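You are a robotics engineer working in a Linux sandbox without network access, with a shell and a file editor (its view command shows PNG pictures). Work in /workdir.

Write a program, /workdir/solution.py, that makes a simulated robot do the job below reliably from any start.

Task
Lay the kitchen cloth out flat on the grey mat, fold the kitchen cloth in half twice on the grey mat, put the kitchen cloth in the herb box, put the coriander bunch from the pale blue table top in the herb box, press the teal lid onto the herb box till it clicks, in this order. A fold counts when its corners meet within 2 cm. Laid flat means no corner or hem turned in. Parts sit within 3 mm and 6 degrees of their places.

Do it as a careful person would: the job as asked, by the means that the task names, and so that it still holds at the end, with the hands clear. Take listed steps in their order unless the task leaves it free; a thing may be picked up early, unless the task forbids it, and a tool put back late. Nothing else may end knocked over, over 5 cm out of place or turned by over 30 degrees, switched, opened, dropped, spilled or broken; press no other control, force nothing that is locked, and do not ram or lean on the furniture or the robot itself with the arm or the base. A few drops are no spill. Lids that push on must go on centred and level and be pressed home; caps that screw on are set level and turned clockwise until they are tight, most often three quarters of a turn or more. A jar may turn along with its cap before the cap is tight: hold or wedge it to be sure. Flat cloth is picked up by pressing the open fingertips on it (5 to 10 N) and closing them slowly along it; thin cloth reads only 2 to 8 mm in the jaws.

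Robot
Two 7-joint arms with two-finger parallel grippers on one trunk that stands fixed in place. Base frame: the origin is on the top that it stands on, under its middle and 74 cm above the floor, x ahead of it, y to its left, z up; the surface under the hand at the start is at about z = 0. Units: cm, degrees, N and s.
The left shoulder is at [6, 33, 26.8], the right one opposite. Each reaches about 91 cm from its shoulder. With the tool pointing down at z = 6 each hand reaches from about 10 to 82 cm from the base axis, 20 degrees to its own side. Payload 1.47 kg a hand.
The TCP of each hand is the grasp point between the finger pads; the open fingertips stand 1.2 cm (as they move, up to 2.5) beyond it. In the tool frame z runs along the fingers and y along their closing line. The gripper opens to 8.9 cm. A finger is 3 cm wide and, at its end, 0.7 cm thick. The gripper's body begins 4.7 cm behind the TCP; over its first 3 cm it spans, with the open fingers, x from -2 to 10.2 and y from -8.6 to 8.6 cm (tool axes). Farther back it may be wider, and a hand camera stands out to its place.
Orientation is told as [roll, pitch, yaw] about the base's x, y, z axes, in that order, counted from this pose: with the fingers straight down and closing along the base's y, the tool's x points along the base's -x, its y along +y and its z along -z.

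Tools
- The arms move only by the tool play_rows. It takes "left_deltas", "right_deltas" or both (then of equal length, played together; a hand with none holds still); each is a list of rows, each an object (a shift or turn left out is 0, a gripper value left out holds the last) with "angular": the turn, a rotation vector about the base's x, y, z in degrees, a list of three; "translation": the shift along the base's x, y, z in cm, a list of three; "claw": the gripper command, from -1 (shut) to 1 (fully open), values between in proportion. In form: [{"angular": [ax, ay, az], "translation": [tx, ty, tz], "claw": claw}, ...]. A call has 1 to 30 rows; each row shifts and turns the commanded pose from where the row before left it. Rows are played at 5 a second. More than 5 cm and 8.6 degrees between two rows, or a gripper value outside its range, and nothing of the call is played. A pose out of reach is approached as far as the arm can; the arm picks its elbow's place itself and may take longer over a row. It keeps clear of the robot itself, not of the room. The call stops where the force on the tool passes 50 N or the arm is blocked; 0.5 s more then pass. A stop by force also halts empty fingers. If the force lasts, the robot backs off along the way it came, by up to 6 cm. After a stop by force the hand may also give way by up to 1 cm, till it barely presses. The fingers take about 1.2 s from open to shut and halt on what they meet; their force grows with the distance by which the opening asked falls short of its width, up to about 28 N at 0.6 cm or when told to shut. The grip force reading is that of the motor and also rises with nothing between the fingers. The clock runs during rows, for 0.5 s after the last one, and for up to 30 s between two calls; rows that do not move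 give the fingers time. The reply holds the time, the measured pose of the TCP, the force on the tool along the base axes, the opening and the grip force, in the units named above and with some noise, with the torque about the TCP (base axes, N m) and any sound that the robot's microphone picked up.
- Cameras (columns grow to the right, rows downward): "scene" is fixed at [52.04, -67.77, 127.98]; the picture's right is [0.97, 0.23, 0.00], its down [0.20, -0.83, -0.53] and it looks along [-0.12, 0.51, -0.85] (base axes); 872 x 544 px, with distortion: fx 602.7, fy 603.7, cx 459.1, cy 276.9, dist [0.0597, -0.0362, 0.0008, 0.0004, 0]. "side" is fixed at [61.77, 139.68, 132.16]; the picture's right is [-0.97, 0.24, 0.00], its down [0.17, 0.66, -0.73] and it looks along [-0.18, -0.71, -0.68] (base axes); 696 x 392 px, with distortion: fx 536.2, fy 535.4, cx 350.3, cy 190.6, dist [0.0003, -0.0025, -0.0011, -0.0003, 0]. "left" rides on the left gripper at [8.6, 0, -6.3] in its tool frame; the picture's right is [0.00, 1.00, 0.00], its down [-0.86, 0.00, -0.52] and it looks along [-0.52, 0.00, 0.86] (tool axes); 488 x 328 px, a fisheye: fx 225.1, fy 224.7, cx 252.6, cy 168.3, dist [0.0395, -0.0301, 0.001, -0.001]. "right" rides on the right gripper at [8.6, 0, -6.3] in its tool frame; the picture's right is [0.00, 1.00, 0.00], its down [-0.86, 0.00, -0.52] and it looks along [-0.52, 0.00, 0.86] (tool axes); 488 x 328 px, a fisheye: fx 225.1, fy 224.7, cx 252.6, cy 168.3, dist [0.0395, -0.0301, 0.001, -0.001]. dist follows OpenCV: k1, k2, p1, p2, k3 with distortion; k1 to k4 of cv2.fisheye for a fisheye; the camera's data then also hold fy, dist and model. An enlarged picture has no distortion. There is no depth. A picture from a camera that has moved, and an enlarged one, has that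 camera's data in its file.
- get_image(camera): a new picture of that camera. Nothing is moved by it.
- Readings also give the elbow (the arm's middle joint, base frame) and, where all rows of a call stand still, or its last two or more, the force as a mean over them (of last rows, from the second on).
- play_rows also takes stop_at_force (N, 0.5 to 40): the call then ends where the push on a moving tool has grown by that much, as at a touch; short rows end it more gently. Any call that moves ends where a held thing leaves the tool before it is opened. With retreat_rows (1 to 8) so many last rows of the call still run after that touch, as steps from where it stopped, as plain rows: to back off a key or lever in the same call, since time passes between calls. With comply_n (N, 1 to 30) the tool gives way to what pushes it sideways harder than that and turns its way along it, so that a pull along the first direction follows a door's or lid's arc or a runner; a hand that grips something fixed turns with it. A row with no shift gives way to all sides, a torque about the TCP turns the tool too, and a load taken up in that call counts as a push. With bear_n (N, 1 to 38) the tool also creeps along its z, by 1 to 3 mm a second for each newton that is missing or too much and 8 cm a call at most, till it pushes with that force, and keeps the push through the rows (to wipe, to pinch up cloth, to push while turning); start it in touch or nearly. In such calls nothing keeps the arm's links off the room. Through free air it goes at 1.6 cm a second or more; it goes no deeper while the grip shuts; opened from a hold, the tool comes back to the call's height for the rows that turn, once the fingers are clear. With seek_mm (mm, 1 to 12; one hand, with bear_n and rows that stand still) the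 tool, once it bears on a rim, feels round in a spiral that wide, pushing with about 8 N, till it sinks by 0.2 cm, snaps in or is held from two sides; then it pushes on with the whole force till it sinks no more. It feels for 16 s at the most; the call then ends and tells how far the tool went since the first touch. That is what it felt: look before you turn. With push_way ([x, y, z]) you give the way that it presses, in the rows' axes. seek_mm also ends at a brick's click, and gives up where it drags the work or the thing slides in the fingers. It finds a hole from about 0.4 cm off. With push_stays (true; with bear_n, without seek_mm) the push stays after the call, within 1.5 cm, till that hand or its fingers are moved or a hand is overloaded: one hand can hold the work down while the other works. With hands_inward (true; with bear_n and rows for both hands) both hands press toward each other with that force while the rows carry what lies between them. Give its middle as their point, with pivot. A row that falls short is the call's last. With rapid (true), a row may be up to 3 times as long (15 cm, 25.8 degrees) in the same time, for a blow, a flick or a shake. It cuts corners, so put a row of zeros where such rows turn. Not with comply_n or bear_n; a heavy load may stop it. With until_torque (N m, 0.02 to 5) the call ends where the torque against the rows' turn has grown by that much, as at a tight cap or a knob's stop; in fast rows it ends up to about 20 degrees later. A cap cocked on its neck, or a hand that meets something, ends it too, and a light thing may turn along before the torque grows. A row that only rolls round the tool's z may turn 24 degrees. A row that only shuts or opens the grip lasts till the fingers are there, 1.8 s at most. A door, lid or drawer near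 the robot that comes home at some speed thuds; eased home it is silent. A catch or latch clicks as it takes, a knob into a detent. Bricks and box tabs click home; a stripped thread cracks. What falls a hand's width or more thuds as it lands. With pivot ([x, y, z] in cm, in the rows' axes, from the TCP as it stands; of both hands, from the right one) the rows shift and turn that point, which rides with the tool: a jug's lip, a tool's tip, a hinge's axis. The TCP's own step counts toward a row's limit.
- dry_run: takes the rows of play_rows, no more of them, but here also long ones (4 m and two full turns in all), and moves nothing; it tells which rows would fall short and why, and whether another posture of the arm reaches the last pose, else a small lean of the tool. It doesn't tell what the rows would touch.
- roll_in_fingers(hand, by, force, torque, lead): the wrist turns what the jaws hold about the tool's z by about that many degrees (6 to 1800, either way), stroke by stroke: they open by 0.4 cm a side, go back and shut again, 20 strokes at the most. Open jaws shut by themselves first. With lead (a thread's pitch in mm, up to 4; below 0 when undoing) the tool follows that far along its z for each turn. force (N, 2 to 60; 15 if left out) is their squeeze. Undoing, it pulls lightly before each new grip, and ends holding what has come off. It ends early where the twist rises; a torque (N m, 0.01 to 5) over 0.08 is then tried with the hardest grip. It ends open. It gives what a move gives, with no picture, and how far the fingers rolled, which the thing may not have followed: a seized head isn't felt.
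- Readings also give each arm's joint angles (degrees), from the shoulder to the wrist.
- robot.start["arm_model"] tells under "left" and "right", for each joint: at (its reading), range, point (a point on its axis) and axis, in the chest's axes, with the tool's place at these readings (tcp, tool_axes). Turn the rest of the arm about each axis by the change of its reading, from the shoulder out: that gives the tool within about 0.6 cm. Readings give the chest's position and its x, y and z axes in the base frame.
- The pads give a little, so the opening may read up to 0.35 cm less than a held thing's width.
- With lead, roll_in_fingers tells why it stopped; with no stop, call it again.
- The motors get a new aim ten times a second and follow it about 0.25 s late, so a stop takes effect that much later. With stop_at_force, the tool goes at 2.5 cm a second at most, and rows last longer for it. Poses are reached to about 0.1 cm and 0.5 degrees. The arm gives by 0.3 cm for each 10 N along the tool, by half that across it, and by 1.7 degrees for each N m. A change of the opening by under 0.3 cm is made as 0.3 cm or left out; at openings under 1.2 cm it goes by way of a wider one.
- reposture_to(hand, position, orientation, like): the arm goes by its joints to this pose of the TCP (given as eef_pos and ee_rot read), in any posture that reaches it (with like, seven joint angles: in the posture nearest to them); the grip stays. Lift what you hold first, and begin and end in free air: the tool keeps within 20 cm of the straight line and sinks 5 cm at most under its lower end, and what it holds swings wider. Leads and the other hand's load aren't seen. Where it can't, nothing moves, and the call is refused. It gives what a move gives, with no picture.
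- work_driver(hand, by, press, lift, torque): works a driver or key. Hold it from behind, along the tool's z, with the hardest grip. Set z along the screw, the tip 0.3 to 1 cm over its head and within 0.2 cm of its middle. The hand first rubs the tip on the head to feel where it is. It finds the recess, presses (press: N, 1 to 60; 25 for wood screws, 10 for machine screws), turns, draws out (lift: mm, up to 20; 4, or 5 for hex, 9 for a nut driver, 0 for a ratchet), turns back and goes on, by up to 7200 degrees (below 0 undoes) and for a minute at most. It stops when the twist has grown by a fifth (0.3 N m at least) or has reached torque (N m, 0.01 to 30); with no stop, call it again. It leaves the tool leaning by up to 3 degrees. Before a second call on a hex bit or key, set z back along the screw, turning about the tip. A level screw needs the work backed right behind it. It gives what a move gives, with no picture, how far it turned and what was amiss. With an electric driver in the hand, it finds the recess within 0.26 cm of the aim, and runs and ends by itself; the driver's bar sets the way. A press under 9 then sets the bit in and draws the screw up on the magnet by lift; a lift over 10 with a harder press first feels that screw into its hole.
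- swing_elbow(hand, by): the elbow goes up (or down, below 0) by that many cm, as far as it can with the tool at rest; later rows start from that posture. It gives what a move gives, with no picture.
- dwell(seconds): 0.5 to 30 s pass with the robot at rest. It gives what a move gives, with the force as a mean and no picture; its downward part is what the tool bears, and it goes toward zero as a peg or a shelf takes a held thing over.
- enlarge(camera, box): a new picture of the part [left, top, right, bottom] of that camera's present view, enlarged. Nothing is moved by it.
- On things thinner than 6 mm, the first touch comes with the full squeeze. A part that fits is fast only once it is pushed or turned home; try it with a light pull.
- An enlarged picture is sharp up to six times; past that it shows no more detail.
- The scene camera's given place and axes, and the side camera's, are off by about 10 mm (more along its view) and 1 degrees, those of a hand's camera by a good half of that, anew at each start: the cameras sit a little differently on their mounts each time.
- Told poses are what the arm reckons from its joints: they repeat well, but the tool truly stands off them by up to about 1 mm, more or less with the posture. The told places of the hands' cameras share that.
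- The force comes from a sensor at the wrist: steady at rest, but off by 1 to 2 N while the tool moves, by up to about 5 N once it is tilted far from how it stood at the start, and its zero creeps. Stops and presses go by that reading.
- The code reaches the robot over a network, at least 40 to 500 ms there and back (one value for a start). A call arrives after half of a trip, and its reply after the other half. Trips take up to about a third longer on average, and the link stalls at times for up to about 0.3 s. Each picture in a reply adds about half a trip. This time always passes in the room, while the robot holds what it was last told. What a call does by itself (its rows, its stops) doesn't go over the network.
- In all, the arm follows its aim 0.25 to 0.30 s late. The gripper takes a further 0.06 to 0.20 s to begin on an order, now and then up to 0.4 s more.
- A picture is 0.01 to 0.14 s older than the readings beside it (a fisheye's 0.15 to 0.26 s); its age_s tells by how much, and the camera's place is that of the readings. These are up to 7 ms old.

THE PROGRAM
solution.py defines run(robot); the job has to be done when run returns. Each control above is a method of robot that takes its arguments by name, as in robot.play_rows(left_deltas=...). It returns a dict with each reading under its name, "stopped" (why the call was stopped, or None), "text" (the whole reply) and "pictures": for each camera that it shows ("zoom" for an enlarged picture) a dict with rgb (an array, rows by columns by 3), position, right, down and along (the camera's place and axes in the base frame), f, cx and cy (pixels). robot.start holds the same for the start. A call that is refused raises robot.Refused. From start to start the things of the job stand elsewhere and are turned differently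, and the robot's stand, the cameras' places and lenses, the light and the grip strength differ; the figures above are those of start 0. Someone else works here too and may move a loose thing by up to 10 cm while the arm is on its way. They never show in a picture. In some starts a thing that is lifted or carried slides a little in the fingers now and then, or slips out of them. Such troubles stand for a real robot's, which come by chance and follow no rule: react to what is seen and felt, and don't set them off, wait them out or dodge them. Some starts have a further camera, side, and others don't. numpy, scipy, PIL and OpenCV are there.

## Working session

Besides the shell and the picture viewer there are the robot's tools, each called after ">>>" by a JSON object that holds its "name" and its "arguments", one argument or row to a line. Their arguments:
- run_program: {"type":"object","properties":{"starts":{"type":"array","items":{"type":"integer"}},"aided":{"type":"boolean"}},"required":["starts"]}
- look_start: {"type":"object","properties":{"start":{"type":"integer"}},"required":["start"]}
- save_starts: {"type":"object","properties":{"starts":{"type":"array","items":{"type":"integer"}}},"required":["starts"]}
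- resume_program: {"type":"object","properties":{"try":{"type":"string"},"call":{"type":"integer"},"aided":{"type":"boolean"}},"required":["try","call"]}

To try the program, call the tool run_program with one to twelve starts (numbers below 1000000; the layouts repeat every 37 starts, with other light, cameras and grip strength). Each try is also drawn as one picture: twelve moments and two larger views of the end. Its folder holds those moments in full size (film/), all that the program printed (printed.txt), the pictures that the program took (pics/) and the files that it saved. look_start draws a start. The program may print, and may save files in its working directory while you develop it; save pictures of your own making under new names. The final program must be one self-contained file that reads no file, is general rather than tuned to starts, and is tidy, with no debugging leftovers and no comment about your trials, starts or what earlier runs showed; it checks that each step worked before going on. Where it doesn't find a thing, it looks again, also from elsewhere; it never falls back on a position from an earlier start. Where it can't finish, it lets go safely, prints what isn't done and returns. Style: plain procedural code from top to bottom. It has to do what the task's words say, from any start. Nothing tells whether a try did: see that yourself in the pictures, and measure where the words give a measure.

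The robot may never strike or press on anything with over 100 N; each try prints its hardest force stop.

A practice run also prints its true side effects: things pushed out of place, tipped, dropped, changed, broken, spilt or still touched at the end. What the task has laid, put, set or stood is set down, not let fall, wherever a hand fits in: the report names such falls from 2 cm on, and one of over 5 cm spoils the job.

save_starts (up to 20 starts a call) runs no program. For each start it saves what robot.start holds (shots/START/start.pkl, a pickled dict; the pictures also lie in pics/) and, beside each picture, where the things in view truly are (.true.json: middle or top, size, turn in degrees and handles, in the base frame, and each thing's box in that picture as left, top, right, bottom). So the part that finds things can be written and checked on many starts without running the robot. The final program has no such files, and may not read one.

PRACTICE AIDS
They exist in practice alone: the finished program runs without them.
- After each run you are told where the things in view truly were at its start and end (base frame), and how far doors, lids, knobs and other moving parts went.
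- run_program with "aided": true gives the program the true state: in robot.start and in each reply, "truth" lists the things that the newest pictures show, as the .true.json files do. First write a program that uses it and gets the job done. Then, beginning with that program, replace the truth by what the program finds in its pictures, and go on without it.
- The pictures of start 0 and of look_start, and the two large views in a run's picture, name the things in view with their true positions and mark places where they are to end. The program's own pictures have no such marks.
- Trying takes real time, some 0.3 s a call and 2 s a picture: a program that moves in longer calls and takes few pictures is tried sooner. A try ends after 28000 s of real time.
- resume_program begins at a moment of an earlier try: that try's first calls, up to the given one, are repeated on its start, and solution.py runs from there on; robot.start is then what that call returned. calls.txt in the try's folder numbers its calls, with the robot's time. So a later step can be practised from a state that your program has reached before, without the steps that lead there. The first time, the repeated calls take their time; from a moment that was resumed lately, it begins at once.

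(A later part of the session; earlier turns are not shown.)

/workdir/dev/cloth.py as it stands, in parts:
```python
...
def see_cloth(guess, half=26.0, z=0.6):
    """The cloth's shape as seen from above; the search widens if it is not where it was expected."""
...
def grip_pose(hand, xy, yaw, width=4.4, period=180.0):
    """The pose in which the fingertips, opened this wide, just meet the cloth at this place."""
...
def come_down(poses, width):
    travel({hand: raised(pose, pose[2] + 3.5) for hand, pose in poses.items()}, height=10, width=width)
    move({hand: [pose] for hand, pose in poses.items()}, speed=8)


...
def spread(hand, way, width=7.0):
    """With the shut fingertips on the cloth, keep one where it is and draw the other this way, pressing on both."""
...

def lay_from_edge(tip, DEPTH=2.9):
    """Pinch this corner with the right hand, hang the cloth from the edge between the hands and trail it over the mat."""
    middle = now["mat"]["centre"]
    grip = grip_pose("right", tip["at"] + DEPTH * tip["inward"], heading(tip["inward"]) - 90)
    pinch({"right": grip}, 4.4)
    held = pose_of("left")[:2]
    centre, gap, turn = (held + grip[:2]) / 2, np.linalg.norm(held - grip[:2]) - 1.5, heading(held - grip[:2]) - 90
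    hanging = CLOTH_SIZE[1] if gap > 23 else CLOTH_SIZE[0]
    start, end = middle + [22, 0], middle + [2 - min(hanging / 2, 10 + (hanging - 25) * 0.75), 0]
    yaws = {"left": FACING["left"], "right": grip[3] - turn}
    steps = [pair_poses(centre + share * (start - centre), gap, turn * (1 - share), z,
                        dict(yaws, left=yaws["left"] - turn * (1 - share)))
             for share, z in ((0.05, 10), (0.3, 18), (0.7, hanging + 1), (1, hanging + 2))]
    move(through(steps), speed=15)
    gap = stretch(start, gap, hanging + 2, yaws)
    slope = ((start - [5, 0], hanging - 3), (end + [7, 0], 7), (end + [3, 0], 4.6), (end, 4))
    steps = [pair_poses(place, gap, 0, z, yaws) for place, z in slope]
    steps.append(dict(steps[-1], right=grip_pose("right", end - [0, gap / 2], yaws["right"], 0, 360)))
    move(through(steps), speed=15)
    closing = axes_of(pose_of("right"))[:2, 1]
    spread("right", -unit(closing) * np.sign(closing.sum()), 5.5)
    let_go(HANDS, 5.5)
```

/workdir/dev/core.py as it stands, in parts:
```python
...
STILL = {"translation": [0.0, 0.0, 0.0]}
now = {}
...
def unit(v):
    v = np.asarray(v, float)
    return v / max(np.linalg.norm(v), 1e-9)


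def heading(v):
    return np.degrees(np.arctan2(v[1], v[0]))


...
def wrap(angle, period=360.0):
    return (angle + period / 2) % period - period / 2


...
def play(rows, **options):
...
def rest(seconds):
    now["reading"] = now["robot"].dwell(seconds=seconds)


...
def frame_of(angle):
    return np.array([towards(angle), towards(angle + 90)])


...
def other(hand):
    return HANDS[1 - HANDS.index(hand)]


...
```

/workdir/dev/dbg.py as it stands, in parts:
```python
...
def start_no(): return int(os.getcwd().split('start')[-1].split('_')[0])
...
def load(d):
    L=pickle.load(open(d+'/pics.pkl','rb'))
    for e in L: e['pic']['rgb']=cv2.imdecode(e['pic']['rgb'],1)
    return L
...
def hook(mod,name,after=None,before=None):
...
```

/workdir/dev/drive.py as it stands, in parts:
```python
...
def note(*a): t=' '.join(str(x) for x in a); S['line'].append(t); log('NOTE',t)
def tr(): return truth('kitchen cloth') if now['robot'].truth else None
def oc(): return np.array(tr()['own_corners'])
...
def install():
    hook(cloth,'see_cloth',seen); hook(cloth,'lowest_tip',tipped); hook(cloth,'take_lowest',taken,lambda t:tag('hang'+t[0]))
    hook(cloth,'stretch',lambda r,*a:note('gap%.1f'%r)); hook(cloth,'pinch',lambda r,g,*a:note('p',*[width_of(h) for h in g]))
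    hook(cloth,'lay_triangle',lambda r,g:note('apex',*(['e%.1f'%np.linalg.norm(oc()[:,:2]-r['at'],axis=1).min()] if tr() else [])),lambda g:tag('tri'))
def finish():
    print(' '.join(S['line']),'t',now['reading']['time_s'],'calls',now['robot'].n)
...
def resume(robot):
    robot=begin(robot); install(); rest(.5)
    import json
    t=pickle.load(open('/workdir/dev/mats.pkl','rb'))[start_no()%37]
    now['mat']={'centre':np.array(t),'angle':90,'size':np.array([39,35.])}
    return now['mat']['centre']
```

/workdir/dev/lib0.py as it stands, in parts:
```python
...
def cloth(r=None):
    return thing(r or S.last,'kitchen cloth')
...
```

```bash
cd /workdir/dev; cat drive.py dbg.py; cat ../solution.py; cat x0.py; cat ls.py shapes.py show.py last.py
```

```text
from dbg import *
import cloth,traceback
from cloth import *
S={'n':0,'shape':None,'line':[],'T':None}
def note(*a): t=' '.join(str(x) for x in a); S['line'].append(t); log('NOTE',t)
def tr(): return truth('kitchen cloth') if now['robot'].truth else None
def oc(): return np.array(tr()['own_corners'])
def save(extra=()):
    sh=S['shape']; T=S['T']
    im=draw(sh,extra,'%d.%d %s'%(start_no(),S['n'],T['lies_open'] if T else ''),T['own_corners'] if T else None)
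    cv2.imwrite('shape%02d.png'%S['n'],cv2.resize(im,(520,520)))
def seen(r,*a,**k):
    S['n']+=1; S['shape']=r; S['T']=T=tr(); save(); b=r['box']
    log('SEEN',S['n'],'area %.0f'%r['area'],r1(b['size']),'gaps',r1(b['gaps']),'bulge %.1f'%b['bulge'],r1(b['centre']),'%.1f'%b['angle'],T and (T['lies_open'],T['top_z'],T['own_corners']))
    note('[%s]'%(T['lies_open'] if T else '%.0f'%(r['area']/8.05)))
def tipped(r,pictures,shifts,origin,axes):
    if tr():
        c=oc()-[shifts[-1],0,0]; d=np.linalg.norm(c-r[0],axis=1); i=d.argmin()
        note('tip%d e%.1f dz%.1f'%(i,d[i],c[i,2]-c[:,2].min())); log(r1(r[0]),r1(r[1]),c.tolist())
def taken(r,taker): note('%s L%.0f w%.2f'%(taker[0],r,width_of(taker)))
def install():
    hook(cloth,'see_cloth',seen); hook(cloth,'lowest_tip',tipped); hook(cloth,'take_lowest',taken,lambda t:tag('hang'+t[0]))
    hook(cloth,'stretch',lambda r,*a:note('gap%.1f'%r)); hook(cloth,'pinch',lambda r,g,*a:note('p',*[width_of(h) for h in g]))
    hook(cloth,'lay_triangle',lambda r,g:note('apex',*(['e%.1f'%np.linalg.norm(oc()[:,:2]-r['at'],axis=1).min()] if tr() else [])),lambda g:tag('tri'))
def finish():
    print(' '.join(S['line']),'t',now['reading']['time_s'],'calls',now['robot'].n)
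def variant():
    import fcntl
    with open('/tmp/variant.txt','a+') as f:
        fcntl.flock(f,fcntl.LOCK_EX); f.seek(0); n=len(f.read()); f.write('x')
    return n
def resume(robot):
    robot=begin(robot); install(); rest(.5)
    import json
    t=pickle.load(open('/workdir/dev/mats.pkl','rb'))[start_no()%37]
    now['mat']={'centre':np.array(t),'angle':90,'size':np.array([39,35.])}
    return now['mat']['centre']
import time,pickle,os,numpy as np,cv2,core
from core import *
LOG={}
def log(*a):
    with open('log.txt','a') as f: print(*a,file=f)
def r1(v): return np.round(np.array(v,float),1).tolist()
class Proxy:
    def __init__(s,robot):
        s.r=robot; s.start=robot.start; s.Refused=robot.Refused; s.n=0; s.last=robot.start; s.truth=robot.start.get('truth'); s.pics=[]; s.tag=''; s.t0=time.time()
    def __getattr__(s,name):
        def f(**k):
            t=time.time(); r=getattr(s.r,name)(**k); s.n+=1
            if r.get('truth'): s.truth=r['truth']
            msg=f'{s.n} {name} w{time.time()-s.t0:.0f}'
            if 'time_s' in r:
                s.last=r; msg+=f" t{r['time_s']} "+' '.join(f'{a}={b}' for a,b in k.items() if not a.endswith('deltas') and a not in('position','orientation','like'))
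                for h in HANDS:
                    if h+'_deltas' in k or k.get('hand')==h:
                        msg+=f"\n     {h[0]} n{len(k.get(h+'_deltas',[]))} {r1(r[h+'_eef_pos'])} {np.round(r[h+'_ee_rot']).astype(int).tolist()} F{r1(r[h+'_wrist_force'])} w{r[h+'_width']} q{np.round(r[h+'_joint angles']).astype(int).tolist()} e{r[h+'_elbow'][2]}"
                extra=[l for l in r['text'].split('\n') if not l.startswith(('time_s','left_','right_','chest','left joints','right joints'))]
                if r['stopped']: msg+='\n     STOP '+r['stopped'][:150]
                if extra: msg+='\n     '+' | '.join(extra)[:300]
                c=truth('kitchen cloth',r.get('truth') or [])
                if c: msg+=f"\n     cloth {c['own_corners']} {c['lies_open']} top{c['top_z']}"
            for cam,p in r.get('pictures',{}).items():
                q=dict(p); q['rgb']=cv2.imencode('.png',p['rgb'])[1]
                s.pics.append(dict(n=s.n,tag=s.tag,camera=k.get('camera'),pic=q,truth=r.get('truth'),err=dict(now['camera_error']),reading={a:b for a,b in s.last.items() if a not in('pictures','text','truth')}))
                pickle.dump(s.pics,open('pics.pkl','wb')); msg+=' '+k.get('camera','')+' '+s.tag
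            log(msg); return r
        return f
def truth(name,lst=None,key='centre'):
    for t in (now['robot'].truth if lst is None else lst):
        if t['name']==name and key in t: return t
def begin(robot):
    now["lenses"]={h:(robot.start.get("pictures",{}).get(h) or robot.get_image(camera=h)["pictures"][h]) for h in HANDS}; now["camera_error"]={h:np.zeros(6) for h in HANDS}
    p=Proxy(robot); now.update(robot=p,reading=robot.start,model=robot.start.get('arm_model') or pickle.load(open('/workdir/shots/0/start.pkl','rb'))['arm_model']); return p
def start_no(): return int(os.getcwd().split('start')[-1].split('_')[0])
def tag(t): now['robot'].tag=t; log('==',t)
def load(d):
    L=pickle.load(open(d+'/pics.pkl','rb'))
    for e in L: e['pic']['rgb']=cv2.imdecode(e['pic']['rgb'],1)
    return L
def draw(shape,extra=(),name=None,corners=None,scale=1.0):
    v=shape['view']; im=np.ascontiguousarray(np.clip(v['rgb'],0,255).astype(np.uint8)[:,:,::-1]); im[~v['seen']]//=2
    k=scale*0.1/v['step']*0+scale*v['step']/0.1; im=cv2.resize(im,None,fx=k,fy=k); o=v['xy'][0,0]
    def px(p): q=((np.array(p[:2])-o)/v['step']+.5)*k; return int(q[1]),int(q[0])
    cv2.polylines(im,[np.array([px(p) for p in shape['outline'][::3]])],True,(0,255,0),1)
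    for t in shape['tips']:
        cv2.line(im,px(t['at']),px(t['at']+1.5*t['inward']),(0,0,0),2)
        cv2.putText(im,'%d/%d'%(t['clean']*100,t['angle']),px(t["at"]-2*t["inward"]-[-.5,3]),0,.62,(255,255,255),2,cv2.LINE_AA)
    for p in extra: cv2.drawMarker(im,px(p),(255,0,255),cv2.MARKER_CROSS,24,3)
    for p in corners if corners is not None else []: cv2.circle(im,px(p),7,(255,0,0),3)
    cv2.putText(im,'%s A%d %.1fx%.1f'%(name,shape['area'],*shape['size']),(3,24),0,0.8,(0,255,255),2,cv2.LINE_AA)
    return im
def sheet(ims,cols,out='/tmp/m.png',H=None):
    if H: ims=[cv2.resize(im,(int(im.shape[1]*H/im.shape[0]),H),interpolation=cv2.INTER_AREA) for im in ims]
    rows=[np.hstack(ims[i:i+cols]) for i in range(0,len(ims),cols)]
    W=max(r.shape[1] for r in rows)
    cv2.imwrite(out,np.vstack([np.pad(r,((0,0),(0,W-r.shape[1]),(0,0))) for r in rows]))

def hook(mod,name,after=None,before=None):
    f=getattr(mod,name)
    def g(*a,**k):
        if before: before(*a,**k)
        r=f(*a,**k)
        if after: after(r,*a,**k)
        return r
    import sys
    for m in list(sys.modules.values()):
        if getattr(m,'__file__',None) and '/workdir/' in m.__file__ and getattr(m,name,None) is f: setattr(m,name,g)
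import sys; sys.path.insert(0,'/workdir/dev')
from drive import *
def run(robot):
    m=resume(robot); v=variant()
    c=oc(); b=c[:,0].argmin(); inw=unit(unit((c[(b+1)%4]-c[b])[:2])+unit((c[b-1]-c[b])[:2]))
    cloth.lay_from_edge({'at':c[b,:2],'inward':inw},[2.9,4.2][v%2]); cloth.see_cloth(m); print(oc().tolist()); finish()
from air0 import *
from exp import variant
def setup(robot):
    robot=begin(robot); install(); now['reading']=robot.dwell(seconds=.5)
    ym={0:8,2:18,4:8,15:38}[start_no()]; m=np.array([36.4,ym]); now['mat']={'centre':m,'angle':90,'size':np.array([39,35.])}
    return m
def pinch3(g,width,shut,force=10):
    travel({h:raised(p,p[2]+3) for h,p in g.items()},width=width); move({h:[p] for h,p in g.items()},speed=8)
    play({h:[STILL]*2 for h in g},bear_n=force)
    play({h:[{'claw':claw_for(w),'translation':[0,0,.001]} for w in np.linspace(width,shut,6)[1:]]+[STILL] for h in g},bear_n=force)
def lay_ab(m,kind,rel,shut=0):
    c=oc(); a=c[:,1].argmax(); b=c[:,0].argmin(); d=[i for i in range(4) if i not in(a,b,(b+2)%4)][0]
    e1,e2=unit((c[a]-c[b])[:2]),unit((c[d]-c[b])[:2]); L=32.2 if np.linalg.norm(c[a]-c[b])>28.5 else 25; H=57.2-L
    if kind=='bis': at=c[b,:2]+2.9*unit(e1+e2); cl=heading(e1+e2)
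    else: at=c[b,:2]+2.0*e1+2.8*e2; cl=heading(e2)
    turn=wrap(heading(e1)-90)
    g=aim('right',at,3.3,cl-90,period=180); g=grip_pose('right',at,cl-90)
    pinch3({'right':g},4.4,shut); w=width_of('right')
    yaws={'left':-270,'right':g[3]-turn}
    A=pose_of('left'); mid=(A[:2]+g[:2])/2; gap=np.linalg.norm(A[:2]-g[:2]); turn=wrap(heading(A[:2]-g[:2])-90)
    end=np.array([m[0]+(2.5 if H<30 else .5)-H/2+2,m[1]]); start=end+[H+2,0]; z=H+3
    st=[]
    for k,zz in((0.05,10),(.3,18),(.7,z-2),(1,z)):
        s=pair_poses(mid+k*(start-mid),gap-2,turn*(1-k),zz,yaws); s['left'][3]=-270; st.append(s)
    print('lift',move(through(st),speed=15),w,[width_of(h) for h in HANDS],r1(g),yaws,L)
    gap=cloth.stretch(start,gap-2.5,z,yaws); print(gap,oc().tolist())
    tag('hang'); now['robot'].enlarge(camera='side' if 'side' in now['robot'].get_image(camera='scene')['text'] else 'scene',box=[250,80,620,420]) if 0 else 0
    way=unit(end-start)
    move(through([pair_poses(p,gap,0,h,yaws) for p,h in((start+8*way,z-4.5),(end-6*way,8),(end-3*way,max(rel,4.4)),(end,rel))]),speed=15)
    set_jaws(HANDS,4.4); move({h:[raised(pose_of(h),12)] for h in HANDS})
    cloth.see_cloth(m); print(kind,rel,tr()['lies_open'],tr()['top_z'],oc().tolist())
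def sweep(a,b,force=4,width=0,yaw=None,speed=1.2):
    g={}
    for h in a:
        d=np.subtract(b[h],a[h]); y=(heading(d)+90 if width==0 else heading(d)) if yaw is None else yaw[h]
        g[h]=aim(h,a[h],3.3 if width<3 else 2.9,y,period=180 if yaw is None else 360)
    travel({h:raised(p,7) for h,p in g.items()},width=width,height=9); move({h:[p] for h,p in g.items()},speed=10)
    n=int(max(np.linalg.norm(np.subtract(b[h],a[h])) for h in a)/speed)+1
    play({h:[STILL]*3 for h in a},bear_n=force)
    play({h:[{'translation':[*(np.subtract(b[h],a[h])/n),0]}]*n for h in a},bear_n=force)
    f=[r1(force_on(h)) for h in a]
    move({h:[raised(pose_of(h),9)] for h in a}); log('sweep',f)
def state(m,name=''):
    cloth.see_cloth(m); print(name,tr()['lies_open'],tr()['top_z'],end='; ')
import sys,glob,os,cv2,numpy as np
# ls.py N H cols [index]: last shape picture of the last N runs (in run order)
nums=sorted({os.path.basename(d)[:3] for d in glob.glob('/workdir/runs/*')})[-int(sys.argv[1]):]; H,cols=int(sys.argv[2]),int(sys.argv[3])
sl=eval('slice(%s)'%sys.argv[4]) if len(sys.argv)>4 else slice(-1,None)
ims=[cv2.resize(cv2.imread(f),(H,H),interpolation=cv2.INTER_AREA) for n in nums for d in sorted(glob.glob(f'/workdir/runs/{n}_*'),key=lambda d:int(d.split('start')[-1])) for f in sorted(glob.glob(d+'/shape*.png'))[sl]]
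ims+=[ims[0]*0]*(-len(ims)%cols)
cv2.imwrite('/tmp/m.png',np.vstack([np.hstack(ims[i:i+cols]) for i in range(0,len(ims),cols)]))
import sys,glob,cv2,numpy as np
# shapes.py run H [starts] [slice]
pre,H=sys.argv[1],int(sys.argv[2]); st=sys.argv[3].split(',') if len(sys.argv)>3 and sys.argv[3] else None
sl=eval('slice(%s)'%sys.argv[4]) if len(sys.argv)>4 else slice(0,7)
rows=[]
for d in sorted(sum([glob.glob(f'/workdir/runs/{q}_start*') for q in pre.split('+')],[]),key=lambda d:int(d.split('start')[-1])):
    if st and d.split('start')[-1] not in st: continue
    ims=[cv2.resize(cv2.imread(f),(H,H),interpolation=cv2.INTER_AREA) for f in sorted(glob.glob(d+'/shape*.png'))[sl]]
    if ims: rows.append(np.hstack(ims))
W=max(r.shape[1] for r in rows)
rows=[np.pad(r,((0,0),(0,W-r.shape[1]),(0,0))) for r in rows]
k=max(1,1900//W); rows+=[rows[0]*0]*(-len(rows)%k)
cv2.imwrite('/tmp/m.png',np.vstack([np.hstack(rows[i:i+k]) for i in range(0,len(rows),k)]))
import sys; sys.path.insert(0,'/workdir/dev')
from dbg import *
import glob
# show.py runprefix tags(comma) cols height
pre,tags,cols,H=sys.argv[1],sys.argv[2].split(','),int(sys.argv[3]),int(sys.argv[4])
starts=sys.argv[5].split(',') if len(sys.argv)>5 else None
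ims=[]
for d in sorted(sum([glob.glob(f'/workdir/runs/{q}_start*') for q in pre.split('+')],[]),key=lambda d:(int(d.split('start')[-1].split('_')[0]),d)):
    if starts and d.split('start')[-1] not in starts: continue
    if not os.path.exists(d+'/pics.pkl'): continue
    for e in load(d):
        if 'all' in tags or e['tag'] in tags:
            im=np.ascontiguousarray(e['pic']['rgb'][:,:,::-1]); s=H/im.shape[0]
            im=cv2.resize(im,None,fx=s,fy=s,interpolation=cv2.INTER_AREA if s<1 else cv2.INTER_CUBIC)[:H]
            c=truth('kitchen cloth',e['truth'] or [])
            if c:
                for k,p in enumerate(project(e['pic'],c['own_corners'])*s):
                    if np.abs(p).max()<5000: cv2.circle(im,(int(p[0]),int(p[1])),4,(255,0,0),1)
            cv2.putText(im,f"{d.split('start')[-1]} {e['tag']} {e['n']}",(3,14),0,0.45,(0,255,255),1,cv2.LINE_AA); ims.append(im)
rows=[np.hstack(ims[i:i+cols]) for i in range(0,len(ims),cols)]
W=max(r.shape[1] for r in rows)
cv2.imwrite('/tmp/m.png',np.vstack([np.pad(r,((0,0),(0,W-r.shape[1]),(0,0))) for r in rows]))
import sys,glob,os,subprocess
# last.py N tags cols H : show the last N run numbers
nums=sorted({os.path.basename(d)[:3] for d in glob.glob('/workdir/runs/*')})[-int(sys.argv[1]):]
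os.execv(sys.executable,[sys.executable,'/workdir/dev/show.py','+'.join(nums)]+sys.argv[2:])
```

View /workdir/start0/pics/000_scene.png

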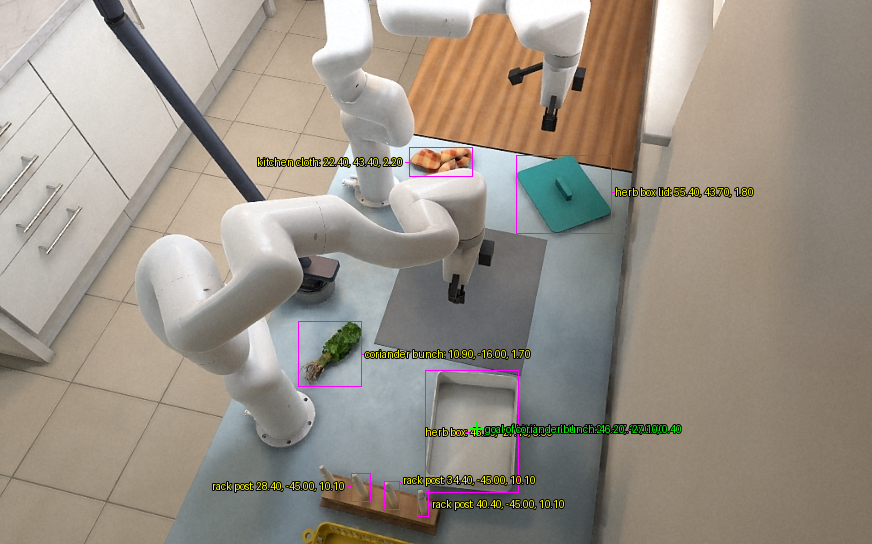

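```bash
cd /workdir; ls shots/0 shots/0/pics; python3 -c "
import json
d=json.load(open('shots/0/pics/000_scene.true.json'))
for t in (d if isinstance(d,list) else d.get('things',d)): print(json.dumps(t))
" | cut -c1-900; cat dev/x1.py; cat dev/old_cloth.py | sed -n '200,295p'
```

```text
shots/0:
pics
start.pkl

shots/0/pics:
000_left.json
000_left.png
000_left.true.json
000_right.json
000_right.png
000_right.true.json
000_scene.json
000_scene.png
000_scene.true.json
000_side.json
000_side.png
000_side.true.json
{"name": "kitchen cloth", "centre": [22.4, 43.4, 2.2], "corners": [[11.0, 45.9, 0.1], [18.7, 34.4, 0.1], [28.3, 35.7, 0.5], [26.7, 52.4, 1.1]], "top_z": 6.4, "own_corners": [[18.7, 34.4, 0.1], [26.0, 35.6, 0.1], [20.3, 49.4, 0.1], [11.0, 45.9, 0.1]], "lies_open": 0.24, "box": [409, 147, 472, 176]}
{"name": "grey mat", "top": [36.4, 8.0, 0.3], "size": [39.0, 35.0], "yaw": -90.0}
{"name": "herb box", "top": [46.2, -27.1, 0.4], "size": [22.0, 17.0], "yaw": -82.0}
{"name": "coriander bunch", "centre": [10.9, -16.0, 1.7], "size": [16.4, 4.7, 3.4], "yaw": -116.0, "tilt": 0, "foot_top_z": [0.0, 3.4], "box": [298, 321, 361, 386]}
{"name": "herb box", "centre": [46.2, -27.1, 3.5], "size": [22.6, 17.6, 7.0], "yaw": -82.0, "tilt": 0, "foot_top_z": [0.0, 7.0], "box": [425, 370, 518, 492]}
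{"name": "herb box lid", "centre": [55.4, 43.7, 1.8], "size": [23.0, 18.0, 3.6], "yaw": 127.0, "tilt": 0, "foot_top_z": [0.0, 3.6], "box": [516, 155, 611, 233]}
{"name": "rack post", "centre": [40.4, -45.0, 10.1], "size": [1.5, 1.5, 19.0], "yaw": -90.0, "tilt": 0, "foot_top_z": [0.6, 19.6], "box": [417, 489, 428, 516]}
{"name": "rack post", "centre": [34.4, -45.0, 10.1], "size": [1.5, 1.5, 19.0], "yaw": -90.0, "tilt": 0, "foot_top_z": [0.6, 19.6], "box": [384, 481, 399, 509]}
{"name": "rack post", "centre": [28.4, -45.0, 10.1], "size": [1.5, 1.5, 19.0], "yaw": -90.0, "tilt": 0, "foot_top_z": [0.6, 19.6], "box": [351, 473, 370, 501]}
from drive import *
def corners_near():
    c=oc(); o=np.argsort(c[:,0])[:2]; return c,sorted(o,key=lambda i:c[i,1])
def spread(h,start,way,force=12,span=7.0):
    g=grip_pose(h,start,heading(way)-90); travel({h:raised(g,6),other(h):park_pose(other(h))},height=8,width=0); move({h:[g]},speed=8)
    play({h:[STILL]*2},bear_n=force); W=np.linspace(0,span,9)
    play({h:[{'claw':claw_for(b),'translation':[*((b-a)/2*way),-1.3*(b*b-a*a)/79]} for a,b in zip(W,W[1:])]+[STILL]},bear_n=force)
    move({h:[raised(pose_of(h),8)]})
def pinsweep(h,pin,a,b,force=7):
    o=other(h); way=unit(b-a); g=grip_pose(h,a,heading(way)-90); p=grip_pose(o,pin,heading(way)-90)
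    travel({h:raised(g,6),o:raised(p,6)},height=8,width=0); move({h:[g],o:[p]},speed=8)
    play({o:[STILL]*2},bear_n=18,push_stays=True); play({h:[STILL]*2},bear_n=force); n=int(np.linalg.norm(b-a)/1.2)+1
    play({h:[{'translation':[*((b-a)/n),0]}]*n},bear_n=force)
    move({k:[raised(pose_of(k),8)] for k in HANDS})
def test(m,mode):
    for k,h in enumerate(('right','left')):
        for e in (0,1):
            c,near=corners_near(); i=near[k]; mid=c.mean(0)[:2]; ang=heading((c[1]-c[0]+c[2]-c[3])[:2]); F=frame_of(ang); sg=np.sign((c[i,:2]-mid)@F.T); size=np.array([25,32.2]); F=F*sg[:,None]
            if abs(F[0][0])>.7: F=F[::-1]; size=size[::-1]
            corner=mid+size/2@F; u,v=F[e],F[1-e]
            try:
                if mode=='S': spread(h,corner-6.3*u-1.7*v,u)
                elif e==0: pinsweep(h,corner-(size[e]-3)*u-1.7*v,corner-(size[e]-18)*u-1.7*v,corner+u-1.7*v)
                else:
                    pin=corner-(size[e]-2.5)*u-12*v; w=unit(corner-1.2*v-pin); pinsweep(h,pin,pin+16*w,corner-1.2*v+w)
            except Trouble as x: note(str(x)[:30])
            rest(.5); note(tr()['lies_open'])
    cloth.see_cloth(m); print(oc().tolist()); finish()
            pairs.append((across, first, second, CLOTH_SIZE[1]))
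    return sorted(pairs, key=lambda pair: -pair[0])


def pair_poses(middle, gap, turn, z, yaws, lean=(0, 0)):
    """Poses of both hands, a gap apart on a line turned so far from the y axis."""
    half = gap / 2 * towards(90 + turn)
    return {"left": aim("left", middle + half, z, yaws["left"] + turn, lean),
            "right": aim("right", middle - half, z, yaws["right"] + turn, lean)}


def through(steps):
    return {hand: [step[hand] for step in steps] for hand in HANDS}


def plan_lay(shape, tips, hanging, depth):
    """The easiest way to take two tips and lay the cloth out from them, with its cost."""
    mat, best = now["mat"]["centre"], {"cost": np.inf}
    for order in (tips, tips[::-1]):
        places = {hand: tip_grip(tip, depth) for hand, tip in zip(HANDS, order)}
        line, middle = places["left"] - places["right"], (places["left"] + places["right"]) / 2
        turn, gap = wrap(heading(line) - 90), np.linalg.norm(line)
        way = np.sign(cross(line, np.mean(shape["outline"], axis=0) - middle))
        end = np.array([mat[0] + 3.5 + way * (hanging / 2 - 0.7 * depth), mat[1]])
        start = end - [way * (hanging + 4), 0]
        for flips in ((0, 0), (0, 180), (180, 0), (180, 180)):
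            grips = {hand: grip_pose(hand, places[hand], heading(tip["inward"]) + flip, 360)
                     for hand, tip, flip in zip(HANDS, order, flips)}
            yaws = {hand: grips[hand][3] - turn for hand in HANDS}
            lift = [pair_poses(middle + share * (start - middle), gap - 1, turn * (1 - share), z, yaws)
                    for share, z in ((0, 10), (0.2, 18), (0.5, hanging), (0.8, hanging + 3), (1, hanging + 3))]
            paths = through([grips, *lift, pair_poses(end, gap, 0, 3.3, yaws)])
            cost = sum(strain(hand, path[0]) + 0.5 * strain(hand, path[-1]) for hand, path in paths.items())
            cost += abs(turn) / 150 + 3 * any(np.abs(np.diff(path, axis=0)[:, 3]).max() > 120 for path in paths.values())
            if cost < min(best["cost"], 3) and clearance(*paths.values()) > 1.5:
                best = {"cost": cost, "grips": grips, "lift": lift, "yaws": yaws, "start": start, "end": end,
                        "gap": gap, "hanging": hanging}
    return best


def stretch(middle, gap, z, yaws):
    """Draw the hands apart in small steps until the held edge is taut; gives the gap that just spans it."""
    def pull():
        return (force_on("right")[1] - force_on("left")[1]) / 2

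    slack = pull()
    for _ in range(7):
        gap += 0.9
        if move(through([pair_poses(middle, gap, 0, z, yaws)]), speed=4) or not holding(HANDS):
            return None
        if pull() - slack > 0.7:
            return gap - 0.2 - (pull() - slack) / 3
    return gap


def lay_cloth(plan, width):
    """Hang the cloth from both hands and draw it down on to the mat; tells whether both kept their hold."""
    start, end, yaws, z = plan["start"], plan["end"], plan["yaws"], plan["hanging"] + 3
    gap = (pinch(plan["grips"], width) and not move(through(plan["lift"]), speed=18) and holding(HANDS)
           and stretch(start, plan["gap"] - 1, z, yaws))
    if gap:
        way = unit(end - start)
        slope = ((start + 8 * way, z - 4.5), (end - 6 * way, 8), (end - 3 * way, 4.4), (end, 3.3))
        move(through([pair_poses(middle, gap, 0, height, yaws) for middle, height in slope]), speed=15)
    let_go(HANDS)
    return bool(gap)


def lies_flat(shape):
    box, mat = shape["box"], now["mat"]
    inside = np.abs((box["corners"] - mat["centre"]) @ frame_of(mat["angle"]).T) < mat["size"] / 2 + 0.5
    return (np.all(np.abs(box["size"] - CLOTH_SIZE) < 1.1) and box["gaps"].max() < 1.3 and box["bulge"] < 1.5
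            and inside.all() and abs(wrap(box["angle"] - 90, 180)) < 20)


def flatten(guess):
    """Work the cloth out until it lies flat on the mat; gives its shape."""
    tried, widest, stalls = [], 0.0, 0
    for turn in range(14):
        shape = see_cloth(guess)
        if lies_flat(shape):
            return shape
        stalls = 0 if shape["area"] > widest + 15 else stalls + 1
        widest, plan = max(widest, shape["area"]), None
        on_mat = np.linalg.norm(shape["centre"] - now["mat"]["centre"]) < 20
        if on_mat and (stalls < 3 or shape["area"] > 0.85 * np.prod(CLOTH_SIZE)):
            options = [(merit, plan_lay(shape, tips, hanging, 2.9)) for merit, *tips, hanging in edge_pairs(shape)[:8]]
            options = [(merit / (1 + plan["cost"] / 3), plan) for merit, plan in options if merit > 0.06]
            merit, plan = max(options, key=lambda option: option[0], default=(0, None))
            plan = plan if merit > 0 else None
        if plan:
            lay_cloth(plan, 4.2)
            guess = now["mat"]["centre"] + [3, 0]
        else:
            guess, widest = trail_cloth(shape, tried), 0.0
    raise Trouble("the cloth does not come to lie flat")
```

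```bash
cd /workdir/dev; python3 shapes.py 060+065+066+067+068 400 "" "-1,None"; ls ../runs | tail -20
```

```text
054_start4
055_start0
056_start2
057_start4
058_start4
059_start4
060_start0
060_start15
060_start19
060_start3
060_start5
060_start7
061_start3
062_start3
063_start4
064_start4
065_start0
066_start0
067_start2
068_start2
```

View /tmp/m.png

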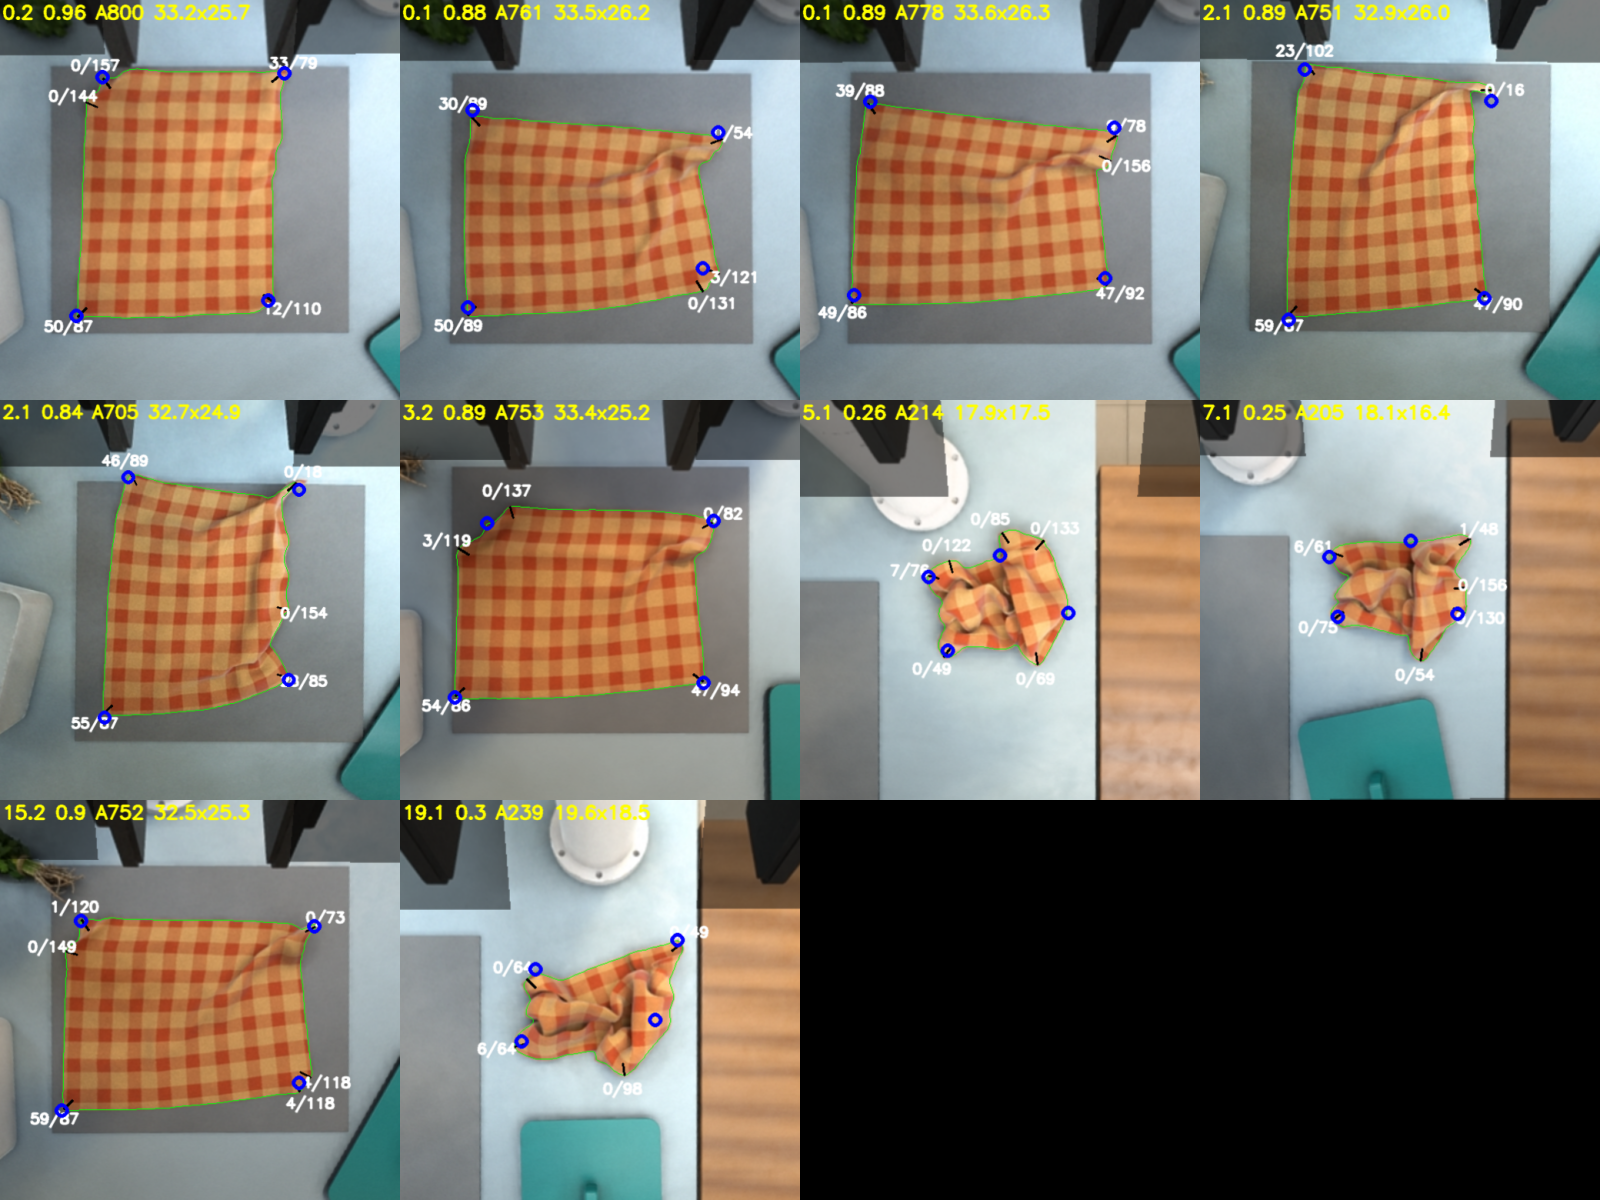

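```bash
cd /workdir/dev; mkdir -p cal; python3 - <<'E'
import glob,pickle,numpy as np,os
mats=pickle.load(open('mats.pkl','rb'))
for d in sorted(glob.glob('/workdir/runs/0[4-6]*')):
    if not os.path.exists(d+'/pics.pkl'): continue
    L=pickle.load(open(d+'/pics.pkl','rb')); e=L[-1].get('err'); s=int(d.split('start')[-1])
    if e and np.abs(e['left']).max()>0:
        pickle.dump({'err':e,'mat':{'centre':np.array(mats[s%37]),'angle':90,'size':np.array([39,35.])}},open(f'cal/{s}.pkl','wb')); print(d,np.round(e['left'],2))
E
python3 - <<'E'
import re
s=open('/workdir/dev/drive.py').read()
s=s.replace("""    now['mat']={'centre':np.array(t),'angle':90,'size':np.array([39,35.])}
""","""    now['mat']={'centre':np.array(t),'angle':90,'size':np.array([39,35.])}
    f='/workdir/dev/cal/%d.pkl'%start_no()
    if os.path.exists(f): c=pickle.load(open(f,'rb')); now['mat']=c['mat']; now['camera_error']=c['err']
""")
s=s.replace("def install():\n","def install():\n    hook(core,'survey',lambda r:pickle.dump({'err':now['camera_error'],'mat':now['mat']},open('/workdir/dev/cal/%d.pkl'%start_no(),'wb')))\n")
open('/workdir/dev/drive.py','w').write(s)
s=open('/workdir/dev/cloth.py').read()
s=s.replace("def lay_from_edge(tip, DEPTH=2.9):","def lay_from_edge(tip):").replace("DEPTH * tip","4.2 * tip")
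s+='''

def cloth_frame(shape):
    """The middle of the cloth, its axes nearest to x and y, and its half sizes along them."""
    box = shape["box"]
    turn = wrap(box["angle"], 90)
    size = box["size"] if abs(wrap(box["angle"] - turn, 180)) < 45 else box["size"][::-1]
    return box["centre"], frame_of(turn), size / 2


def sweep(hand, pin, start, end):
    """Hold the cloth down at one place with the other hand and stroke it out with the shut fingertips of this one."""
    yaw = heading(end - start) - 90
    come_down({hand: grip_pose(hand, start, yaw, 0), other(hand): grip_pose(other(hand), pin, yaw, 0)}, 0)
    play({other(hand): [STILL] * 2}, bear_n=12, push_stays=True)
    count = int(np.linalg.norm(end - start) / 1.2) + 1
    play({hand: [STILL] * 2 + [{"translation": [*((end - start) / count), 0]}] * count}, bear_n=7)


def press_out(hand, start, way):
    come_down({hand: grip_pose(hand, start, heading(way) - 90, 0)}, 0)
    spread(hand, way)
'''
open('/workdir/dev/cloth.py','w').write(s)
E
cat > /workdir/solution.py <<'E'
import sys; sys.path.insert(0,'/workdir/dev')
from drive import *
def st(): rest(.5); note(tr()['lies_open'])
def run(robot):
    m=resume(robot)
    sh=cloth.see_cloth(m); c,F,h=cloth_frame(sh)
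    P=lambda a,b:c+np.array([a,b])@F
    x,y=h
    for pin,a,b in ((P(-x+3,-y+3),None,P(x-1,y)),(P(0,-y+3),None,P(0,y+1)),(P(-x+2,-y+3),None,P(-x+2,y+1)),(P(x-2,-y+3),None,P(x-2,y+1))):
        try: sweep('left',pin,pin+15.5*unit(b-pin),b)
        except Trouble as e: note(str(e)[:40])
        st()
    sh=cloth.see_cloth(m); c,F,h=cloth_frame(sh); x,y=h
    press_out('left',P(-x+6.3,y-1.7),-F[0]); st(); press_out('left',P(-x+1.7,y-6.3),F[1]); st()
    cloth.see_cloth(m); print(oc().tolist()); finish()
E
```

```text
/workdir/runs/044_start0 [ 0.07  0.1   0.51 -1.04  0.01 -0.16]
/workdir/runs/044_start1 [ 0.49  0.05 -0.53  0.04 -0.14 -0.23]
/workdir/runs/044_start15 [-0.12 -0.17 -0.51 -0.26  1.02  0.12]
/workdir/runs/044_start2 [ 0.23 -0.62  0.24 -0.33 -0.16 -0.4 ]
/workdir/runs/044_start3 [-0.04  0.2   0.94 -0.3  -0.67 -0.25]
/workdir/runs/044_start4 [-0.19 -0.02 -1.38 -0.69 -0.52  0.41]
/workdir/runs/044_start5 [ 0.31 -0.33  0.34 -0.35 -0.24  0.16]
/workdir/runs/044_start7 [-0.19  0.01  1.26 -1.07  0.3   0.08]
/workdir/runs/044_start8 [ 0.27  0.28  0.79  0.13  0.17 -0.36]
/workdir/runs/045_start0 [ 0.05  0.14  0.64 -0.99  0.06 -0.16]
/workdir/runs/045_start15 [-0.24 -0.13 -0.34 -0.26  1.25  0.05]
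/workdir/runs/045_start2 [-0.   -0.71  0.31 -0.41 -0.02 -0.39]
/workdir/runs/045_start3 [-0.03  0.23  1.01 -0.27 -0.67 -0.32]
/workdir/runs/045_start4 [-0.21 -0.01 -1.4  -0.69 -0.49  0.35]
/workdir/runs/060_start0 [ 0.02  0.1   0.51 -1.06  0.06 -0.15]
/workdir/runs/060_start15 [-0.11 -0.18 -0.46 -0.31  1.07  0.11]
/workdir/runs/060_start19 [ 0.01  0.06  0.71  0.08 -0.26  0.06]
/workdir/runs/060_start3 [-0.06  0.24  0.98 -0.29 -0.66 -0.28]
/workdir/runs/060_start5 [ 0.27 -0.32  0.33 -0.3  -0.19  0.21]
/workdir/runs/060_start7 [-0.19  0.11  1.28 -0.9   0.27  0.03]
```

>>> {"name": "resume_program", "arguments": {
  "try": "065_start0",
  "call": 85,
  "aided": true
}}

```text
start 0: the program crashed; ended at 218 s after 33 calls; force stops 1, the hardest at 55 N; side effects: none; picture: runs/069_start0/film.png
truly, at the start (base frame, cm): kitchen cloth middle [22.4, 43.4, 2.2], its own corners [[18.7, 34.4, 0.1], [26.0, 35.6, 0.1], [20.3, 49.4, 0.1], [11.0, 45.9, 0.1]], 24% lying open; grey mat top [36.4, 8.0, 0.3], turned -90.0 degrees; herb box top [46.2, -27.1, 0.4], turned -82.0 degrees; coriander bunch middle [10.9, -16.0, 1.7], turned -116.0 degrees; herb box middle [46.2, -27.1, 3.5], turned -82.0 degrees; herb box lid middle [55.4, 43.7, 1.8], turned 127.0 degrees; rack post middle [40.4, -45.0, 10.1], turned -90.0 degrees; rack post middle [34.4, -45.0, 10.1], turned -90.0 degrees; rack post middle [28.4, -45.0, 10.1], turned -90.0 degrees
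truly, at the end (base frame, cm): kitchen cloth middle [38.7, 23.6, 1.2], its own corners [[52.3, 24.9, 0.4], [34.5, 7.9, 1.2], [24.0, 30.4, 1.7], [46.6, 29.6, 0.1]], 49% lying open; grey mat top [36.4, 8.0, 0.3], turned -90.0 degrees; herb box top [46.2, -27.1, 0.4], turned -82.0 degrees; coriander bunch middle [10.9, -16.0, 1.7], turned -116.0 degrees; herb box middle [46.2, -27.1, 3.5], turned -82.0 degrees; herb box lid middle [55.4, 43.7, 1.8], turned 127.0 degrees; rack post middle [34.4, -45.0, 10.1], turned -90.0 degrees; rack post middle [40.4, -45.0, 10.1], turned -90.0 degrees; rack post middle [28.4, -45.0, 10.1], turned -90.0 degrees; rack post middle [22.4, -45.0, 10.1], turned -90.0 degrees; post holder middle [31.4, -45.0, 1.8], turned -90.0 degrees; yellow basket middle [33.4, -59.5, 3.1], turned 0.0 degrees
Traceback (most recent call last):
  File "solution.py", line 14, in run
    press_out('left',P(-x+6.3,y-1.7),-F[0]); st(); press_out('left',P(-x+1.7,y-6.3),F[1]); st()
                                                   ~~~~~~~~~^^^^^^^^^^^^^^^^^^^^^^^^^^^^^
  File "/workdir/dev/cloth.py", line 405, in press_out
    come_down({hand: grip_pose(hand, start, heading(way) - 90, 0)}, 0)
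    ~~~~~~~~~^^^^^^^^^^^^^^^^^^^^^^^^^^^^^^^^^^^^^^^^^^^^^^^^^^^^^^^^^
  File "/workdir/dev/cloth.py", line 140, in come_down
    travel({hand: raised(pose, pose[2] + 3.5) for hand, pose in poses.items()}, height=10, width=width)
    ~~~~~~^^^^^^^^^^^^^^^^^^^^^^^^^^^^^^^^^^^^^^^^^^^^^^^^^^^^^^^^^^^^^^^^^^^^^^^^^^^^^^^^^^^^^^^^^^^^^
  File "/workdir/dev/core.py", line 160, in travel
    move(paths, widths=None if width is None else dict.fromkeys(goals, width))
    ~~~~^^^^^^^^^^^^^^^^^^^^^^^^^^^^^^^^^^^^^^^^^^^^^^^^^^^^^^^^^^^^^^^^^^^^^^
  File "/workdir/dev/core.py", line 149, in move
    raise Trouble(stopped)
core.Trouble: stopped in row 3 (left hand): the held thing left the tool; the commanded pose is now the measured one
```

>>> {"name": "resume_program", "arguments": {
  "try": "068_start2",
  "call": 89,
  "aided": true
}}

```text
start 2: the program crashed; ended at 224 s after 36 calls; force stops 0; side effects: none; picture: runs/070_start2/film.png
truly, at the start (base frame, cm): kitchen cloth middle [22.8, 50.1, 2.0], its own corners [[19.9, 41.9, 0.1], [29.1, 44.3, 0.1], [22.7, 57.7, 2.6], [11.8, 46.4, 0.1]], 27% lying open; grey mat top [36.4, 18.0, 0.3], turned -90.0 degrees; herb box top [40.3, -17.1, 0.4], turned -103.0 degrees; coriander bunch middle [16.9, -13.6, 1.7], turned 44.0 degrees; herb box middle [40.3, -17.1, 3.5], turned -103.0 degrees; herb box lid middle [54.2, 47.3, 1.8], turned 146.0 degrees
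truly, at the end (base frame, cm): kitchen cloth middle [43.2, 27.6, 0.8], its own corners [[54.4, 12.7, 0.4], [53.1, 37.5, 0.4], [27.8, 39.9, 0.6], [31.2, 15.1, 0.7]], 76% lying open; grey mat top [36.4, 18.0, 0.3], turned -90.0 degrees; herb box top [40.3, -17.1, 0.4], turned -103.0 degrees; coriander bunch middle [16.9, -13.6, 1.7], turned 44.0 degrees; herb box middle [40.3, -17.1, 3.5], turned -103.0 degrees; herb box lid middle [54.2, 47.3, 1.8], turned 146.0 degrees; rack post middle [34.4, -35.0, 10.1], turned -90.0 degrees; rack post middle [40.4, -35.0, 10.1], turned -90.0 degrees; rack post middle [28.4, -35.0, 10.1], turned -90.0 degrees; rack post middle [22.4, -35.0, 10.1], turned -90.0 degrees; post holder middle [31.4, -35.0, 1.8], turned -90.0 degrees; yellow basket middle [33.4, -49.5, 3.1], turned 0.0 degrees
Traceback (most recent call last):
  File "solution.py", line 14, in run
    press_out('left',P(-x+6.3,y-1.7),-F[0]); st(); press_out('left',P(-x+1.7,y-6.3),F[1]); st()
                                                   ~~~~~~~~~^^^^^^^^^^^^^^^^^^^^^^^^^^^^^
  File "/workdir/dev/cloth.py", line 405, in press_out
    come_down({hand: grip_pose(hand, start, heading(way) - 90, 0)}, 0)
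    ~~~~~~~~~^^^^^^^^^^^^^^^^^^^^^^^^^^^^^^^^^^^^^^^^^^^^^^^^^^^^^^^^^
  File "/workdir/dev/cloth.py", line 140, in come_down
    travel({hand: raised(pose, pose[2] + 3.5) for hand, pose in poses.items()}, height=10, width=width)
    ~~~~~~^^^^^^^^^^^^^^^^^^^^^^^^^^^^^^^^^^^^^^^^^^^^^^^^^^^^^^^^^^^^^^^^^^^^^^^^^^^^^^^^^^^^^^^^^^^^^
  File "/workdir/dev/core.py", line 160, in travel
    move(paths, widths=None if width is None else dict.fromkeys(goals, width))
    ~~~~^^^^^^^^^^^^^^^^^^^^^^^^^^^^^^^^^^^^^^^^^^^^^^^^^^^^^^^^^^^^^^^^^^^^^^
  File "/workdir/dev/core.py", line 149, in move
    raise Trouble(stopped)
core.Trouble: stopped in row 3 (left hand): the held thing left the tool; the commanded pose is now the measured one
```

>>> {"name": "resume_program", "arguments": {
  "try": "067_start2",
  "call": 86,
  "aided": true
}}

```text
start 2: the program crashed; ended at 225 s after 33 calls; force stops 1, the hardest at 50 N; side effects: none; picture: runs/071_start2/film.png
truly, at the start (base frame, cm): kitchen cloth middle [22.8, 50.1, 2.0], its own corners [[19.9, 41.9, 0.1], [29.1, 44.3, 0.1], [22.7, 57.7, 2.6], [11.8, 46.4, 0.1]], 27% lying open; grey mat top [36.4, 18.0, 0.3], turned -90.0 degrees; herb box top [40.3, -17.1, 0.4], turned -103.0 degrees; coriander bunch middle [16.9, -13.6, 1.7], turned 44.0 degrees; herb box middle [40.3, -17.1, 3.5], turned -103.0 degrees; herb box lid middle [54.2, 47.3, 1.8], turned 146.0 degrees
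truly, at the end (base frame, cm): kitchen cloth middle [43.1, 26.5, 0.9], its own corners [[53.3, 13.0, 0.4], [55.6, 36.5, 0.1], [26.3, 36.6, 2.3], [35.4, 16.9, 0.4]], 70% lying open; grey mat top [36.4, 18.0, 0.3], turned -90.0 degrees; herb box top [40.3, -17.1, 0.4], turned -103.0 degrees; coriander bunch middle [16.9, -13.6, 1.7], turned 44.0 degrees; herb box middle [40.3, -17.1, 3.5], turned -103.0 degrees; herb box lid middle [54.2, 47.3, 1.8], turned 146.0 degrees; rack post middle [34.4, -35.0, 10.1], turned -90.0 degrees; rack post middle [40.4, -35.0, 10.1], turned -90.0 degrees; rack post middle [28.4, -35.0, 10.1], turned -90.0 degrees; rack post middle [22.4, -35.0, 10.1], turned -90.0 degrees; post holder middle [31.4, -35.0, 1.8], turned -90.0 degrees; yellow basket middle [33.4, -49.5, 3.1], turned 0.0 degrees
Traceback (most recent call last):
  File "solution.py", line 14, in run
    press_out('left',P(-x+6.3,y-1.7),-F[0]); st(); press_out('left',P(-x+1.7,y-6.3),F[1]); st()
                                                   ~~~~~~~~~^^^^^^^^^^^^^^^^^^^^^^^^^^^^^
  File "/workdir/dev/cloth.py", line 405, in press_out
    come_down({hand: grip_pose(hand, start, heading(way) - 90, 0)}, 0)
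    ~~~~~~~~~^^^^^^^^^^^^^^^^^^^^^^^^^^^^^^^^^^^^^^^^^^^^^^^^^^^^^^^^^
  File "/workdir/dev/cloth.py", line 140, in come_down
    travel({hand: raised(pose, pose[2] + 3.5) for hand, pose in poses.items()}, height=10, width=width)
    ~~~~~~^^^^^^^^^^^^^^^^^^^^^^^^^^^^^^^^^^^^^^^^^^^^^^^^^^^^^^^^^^^^^^^^^^^^^^^^^^^^^^^^^^^^^^^^^^^^^
  File "/workdir/dev/core.py", line 160, in travel
    move(paths, widths=None if width is None else dict.fromkeys(goals, width))
    ~~~~^^^^^^^^^^^^^^^^^^^^^^^^^^^^^^^^^^^^^^^^^^^^^^^^^^^^^^^^^^^^^^^^^^^^^^
  File "/workdir/dev/core.py", line 149, in move
    raise Trouble(stopped)
core.Trouble: stopped in row 3 (left hand): the held thing left the tool; the commanded pose is now the measured one
```

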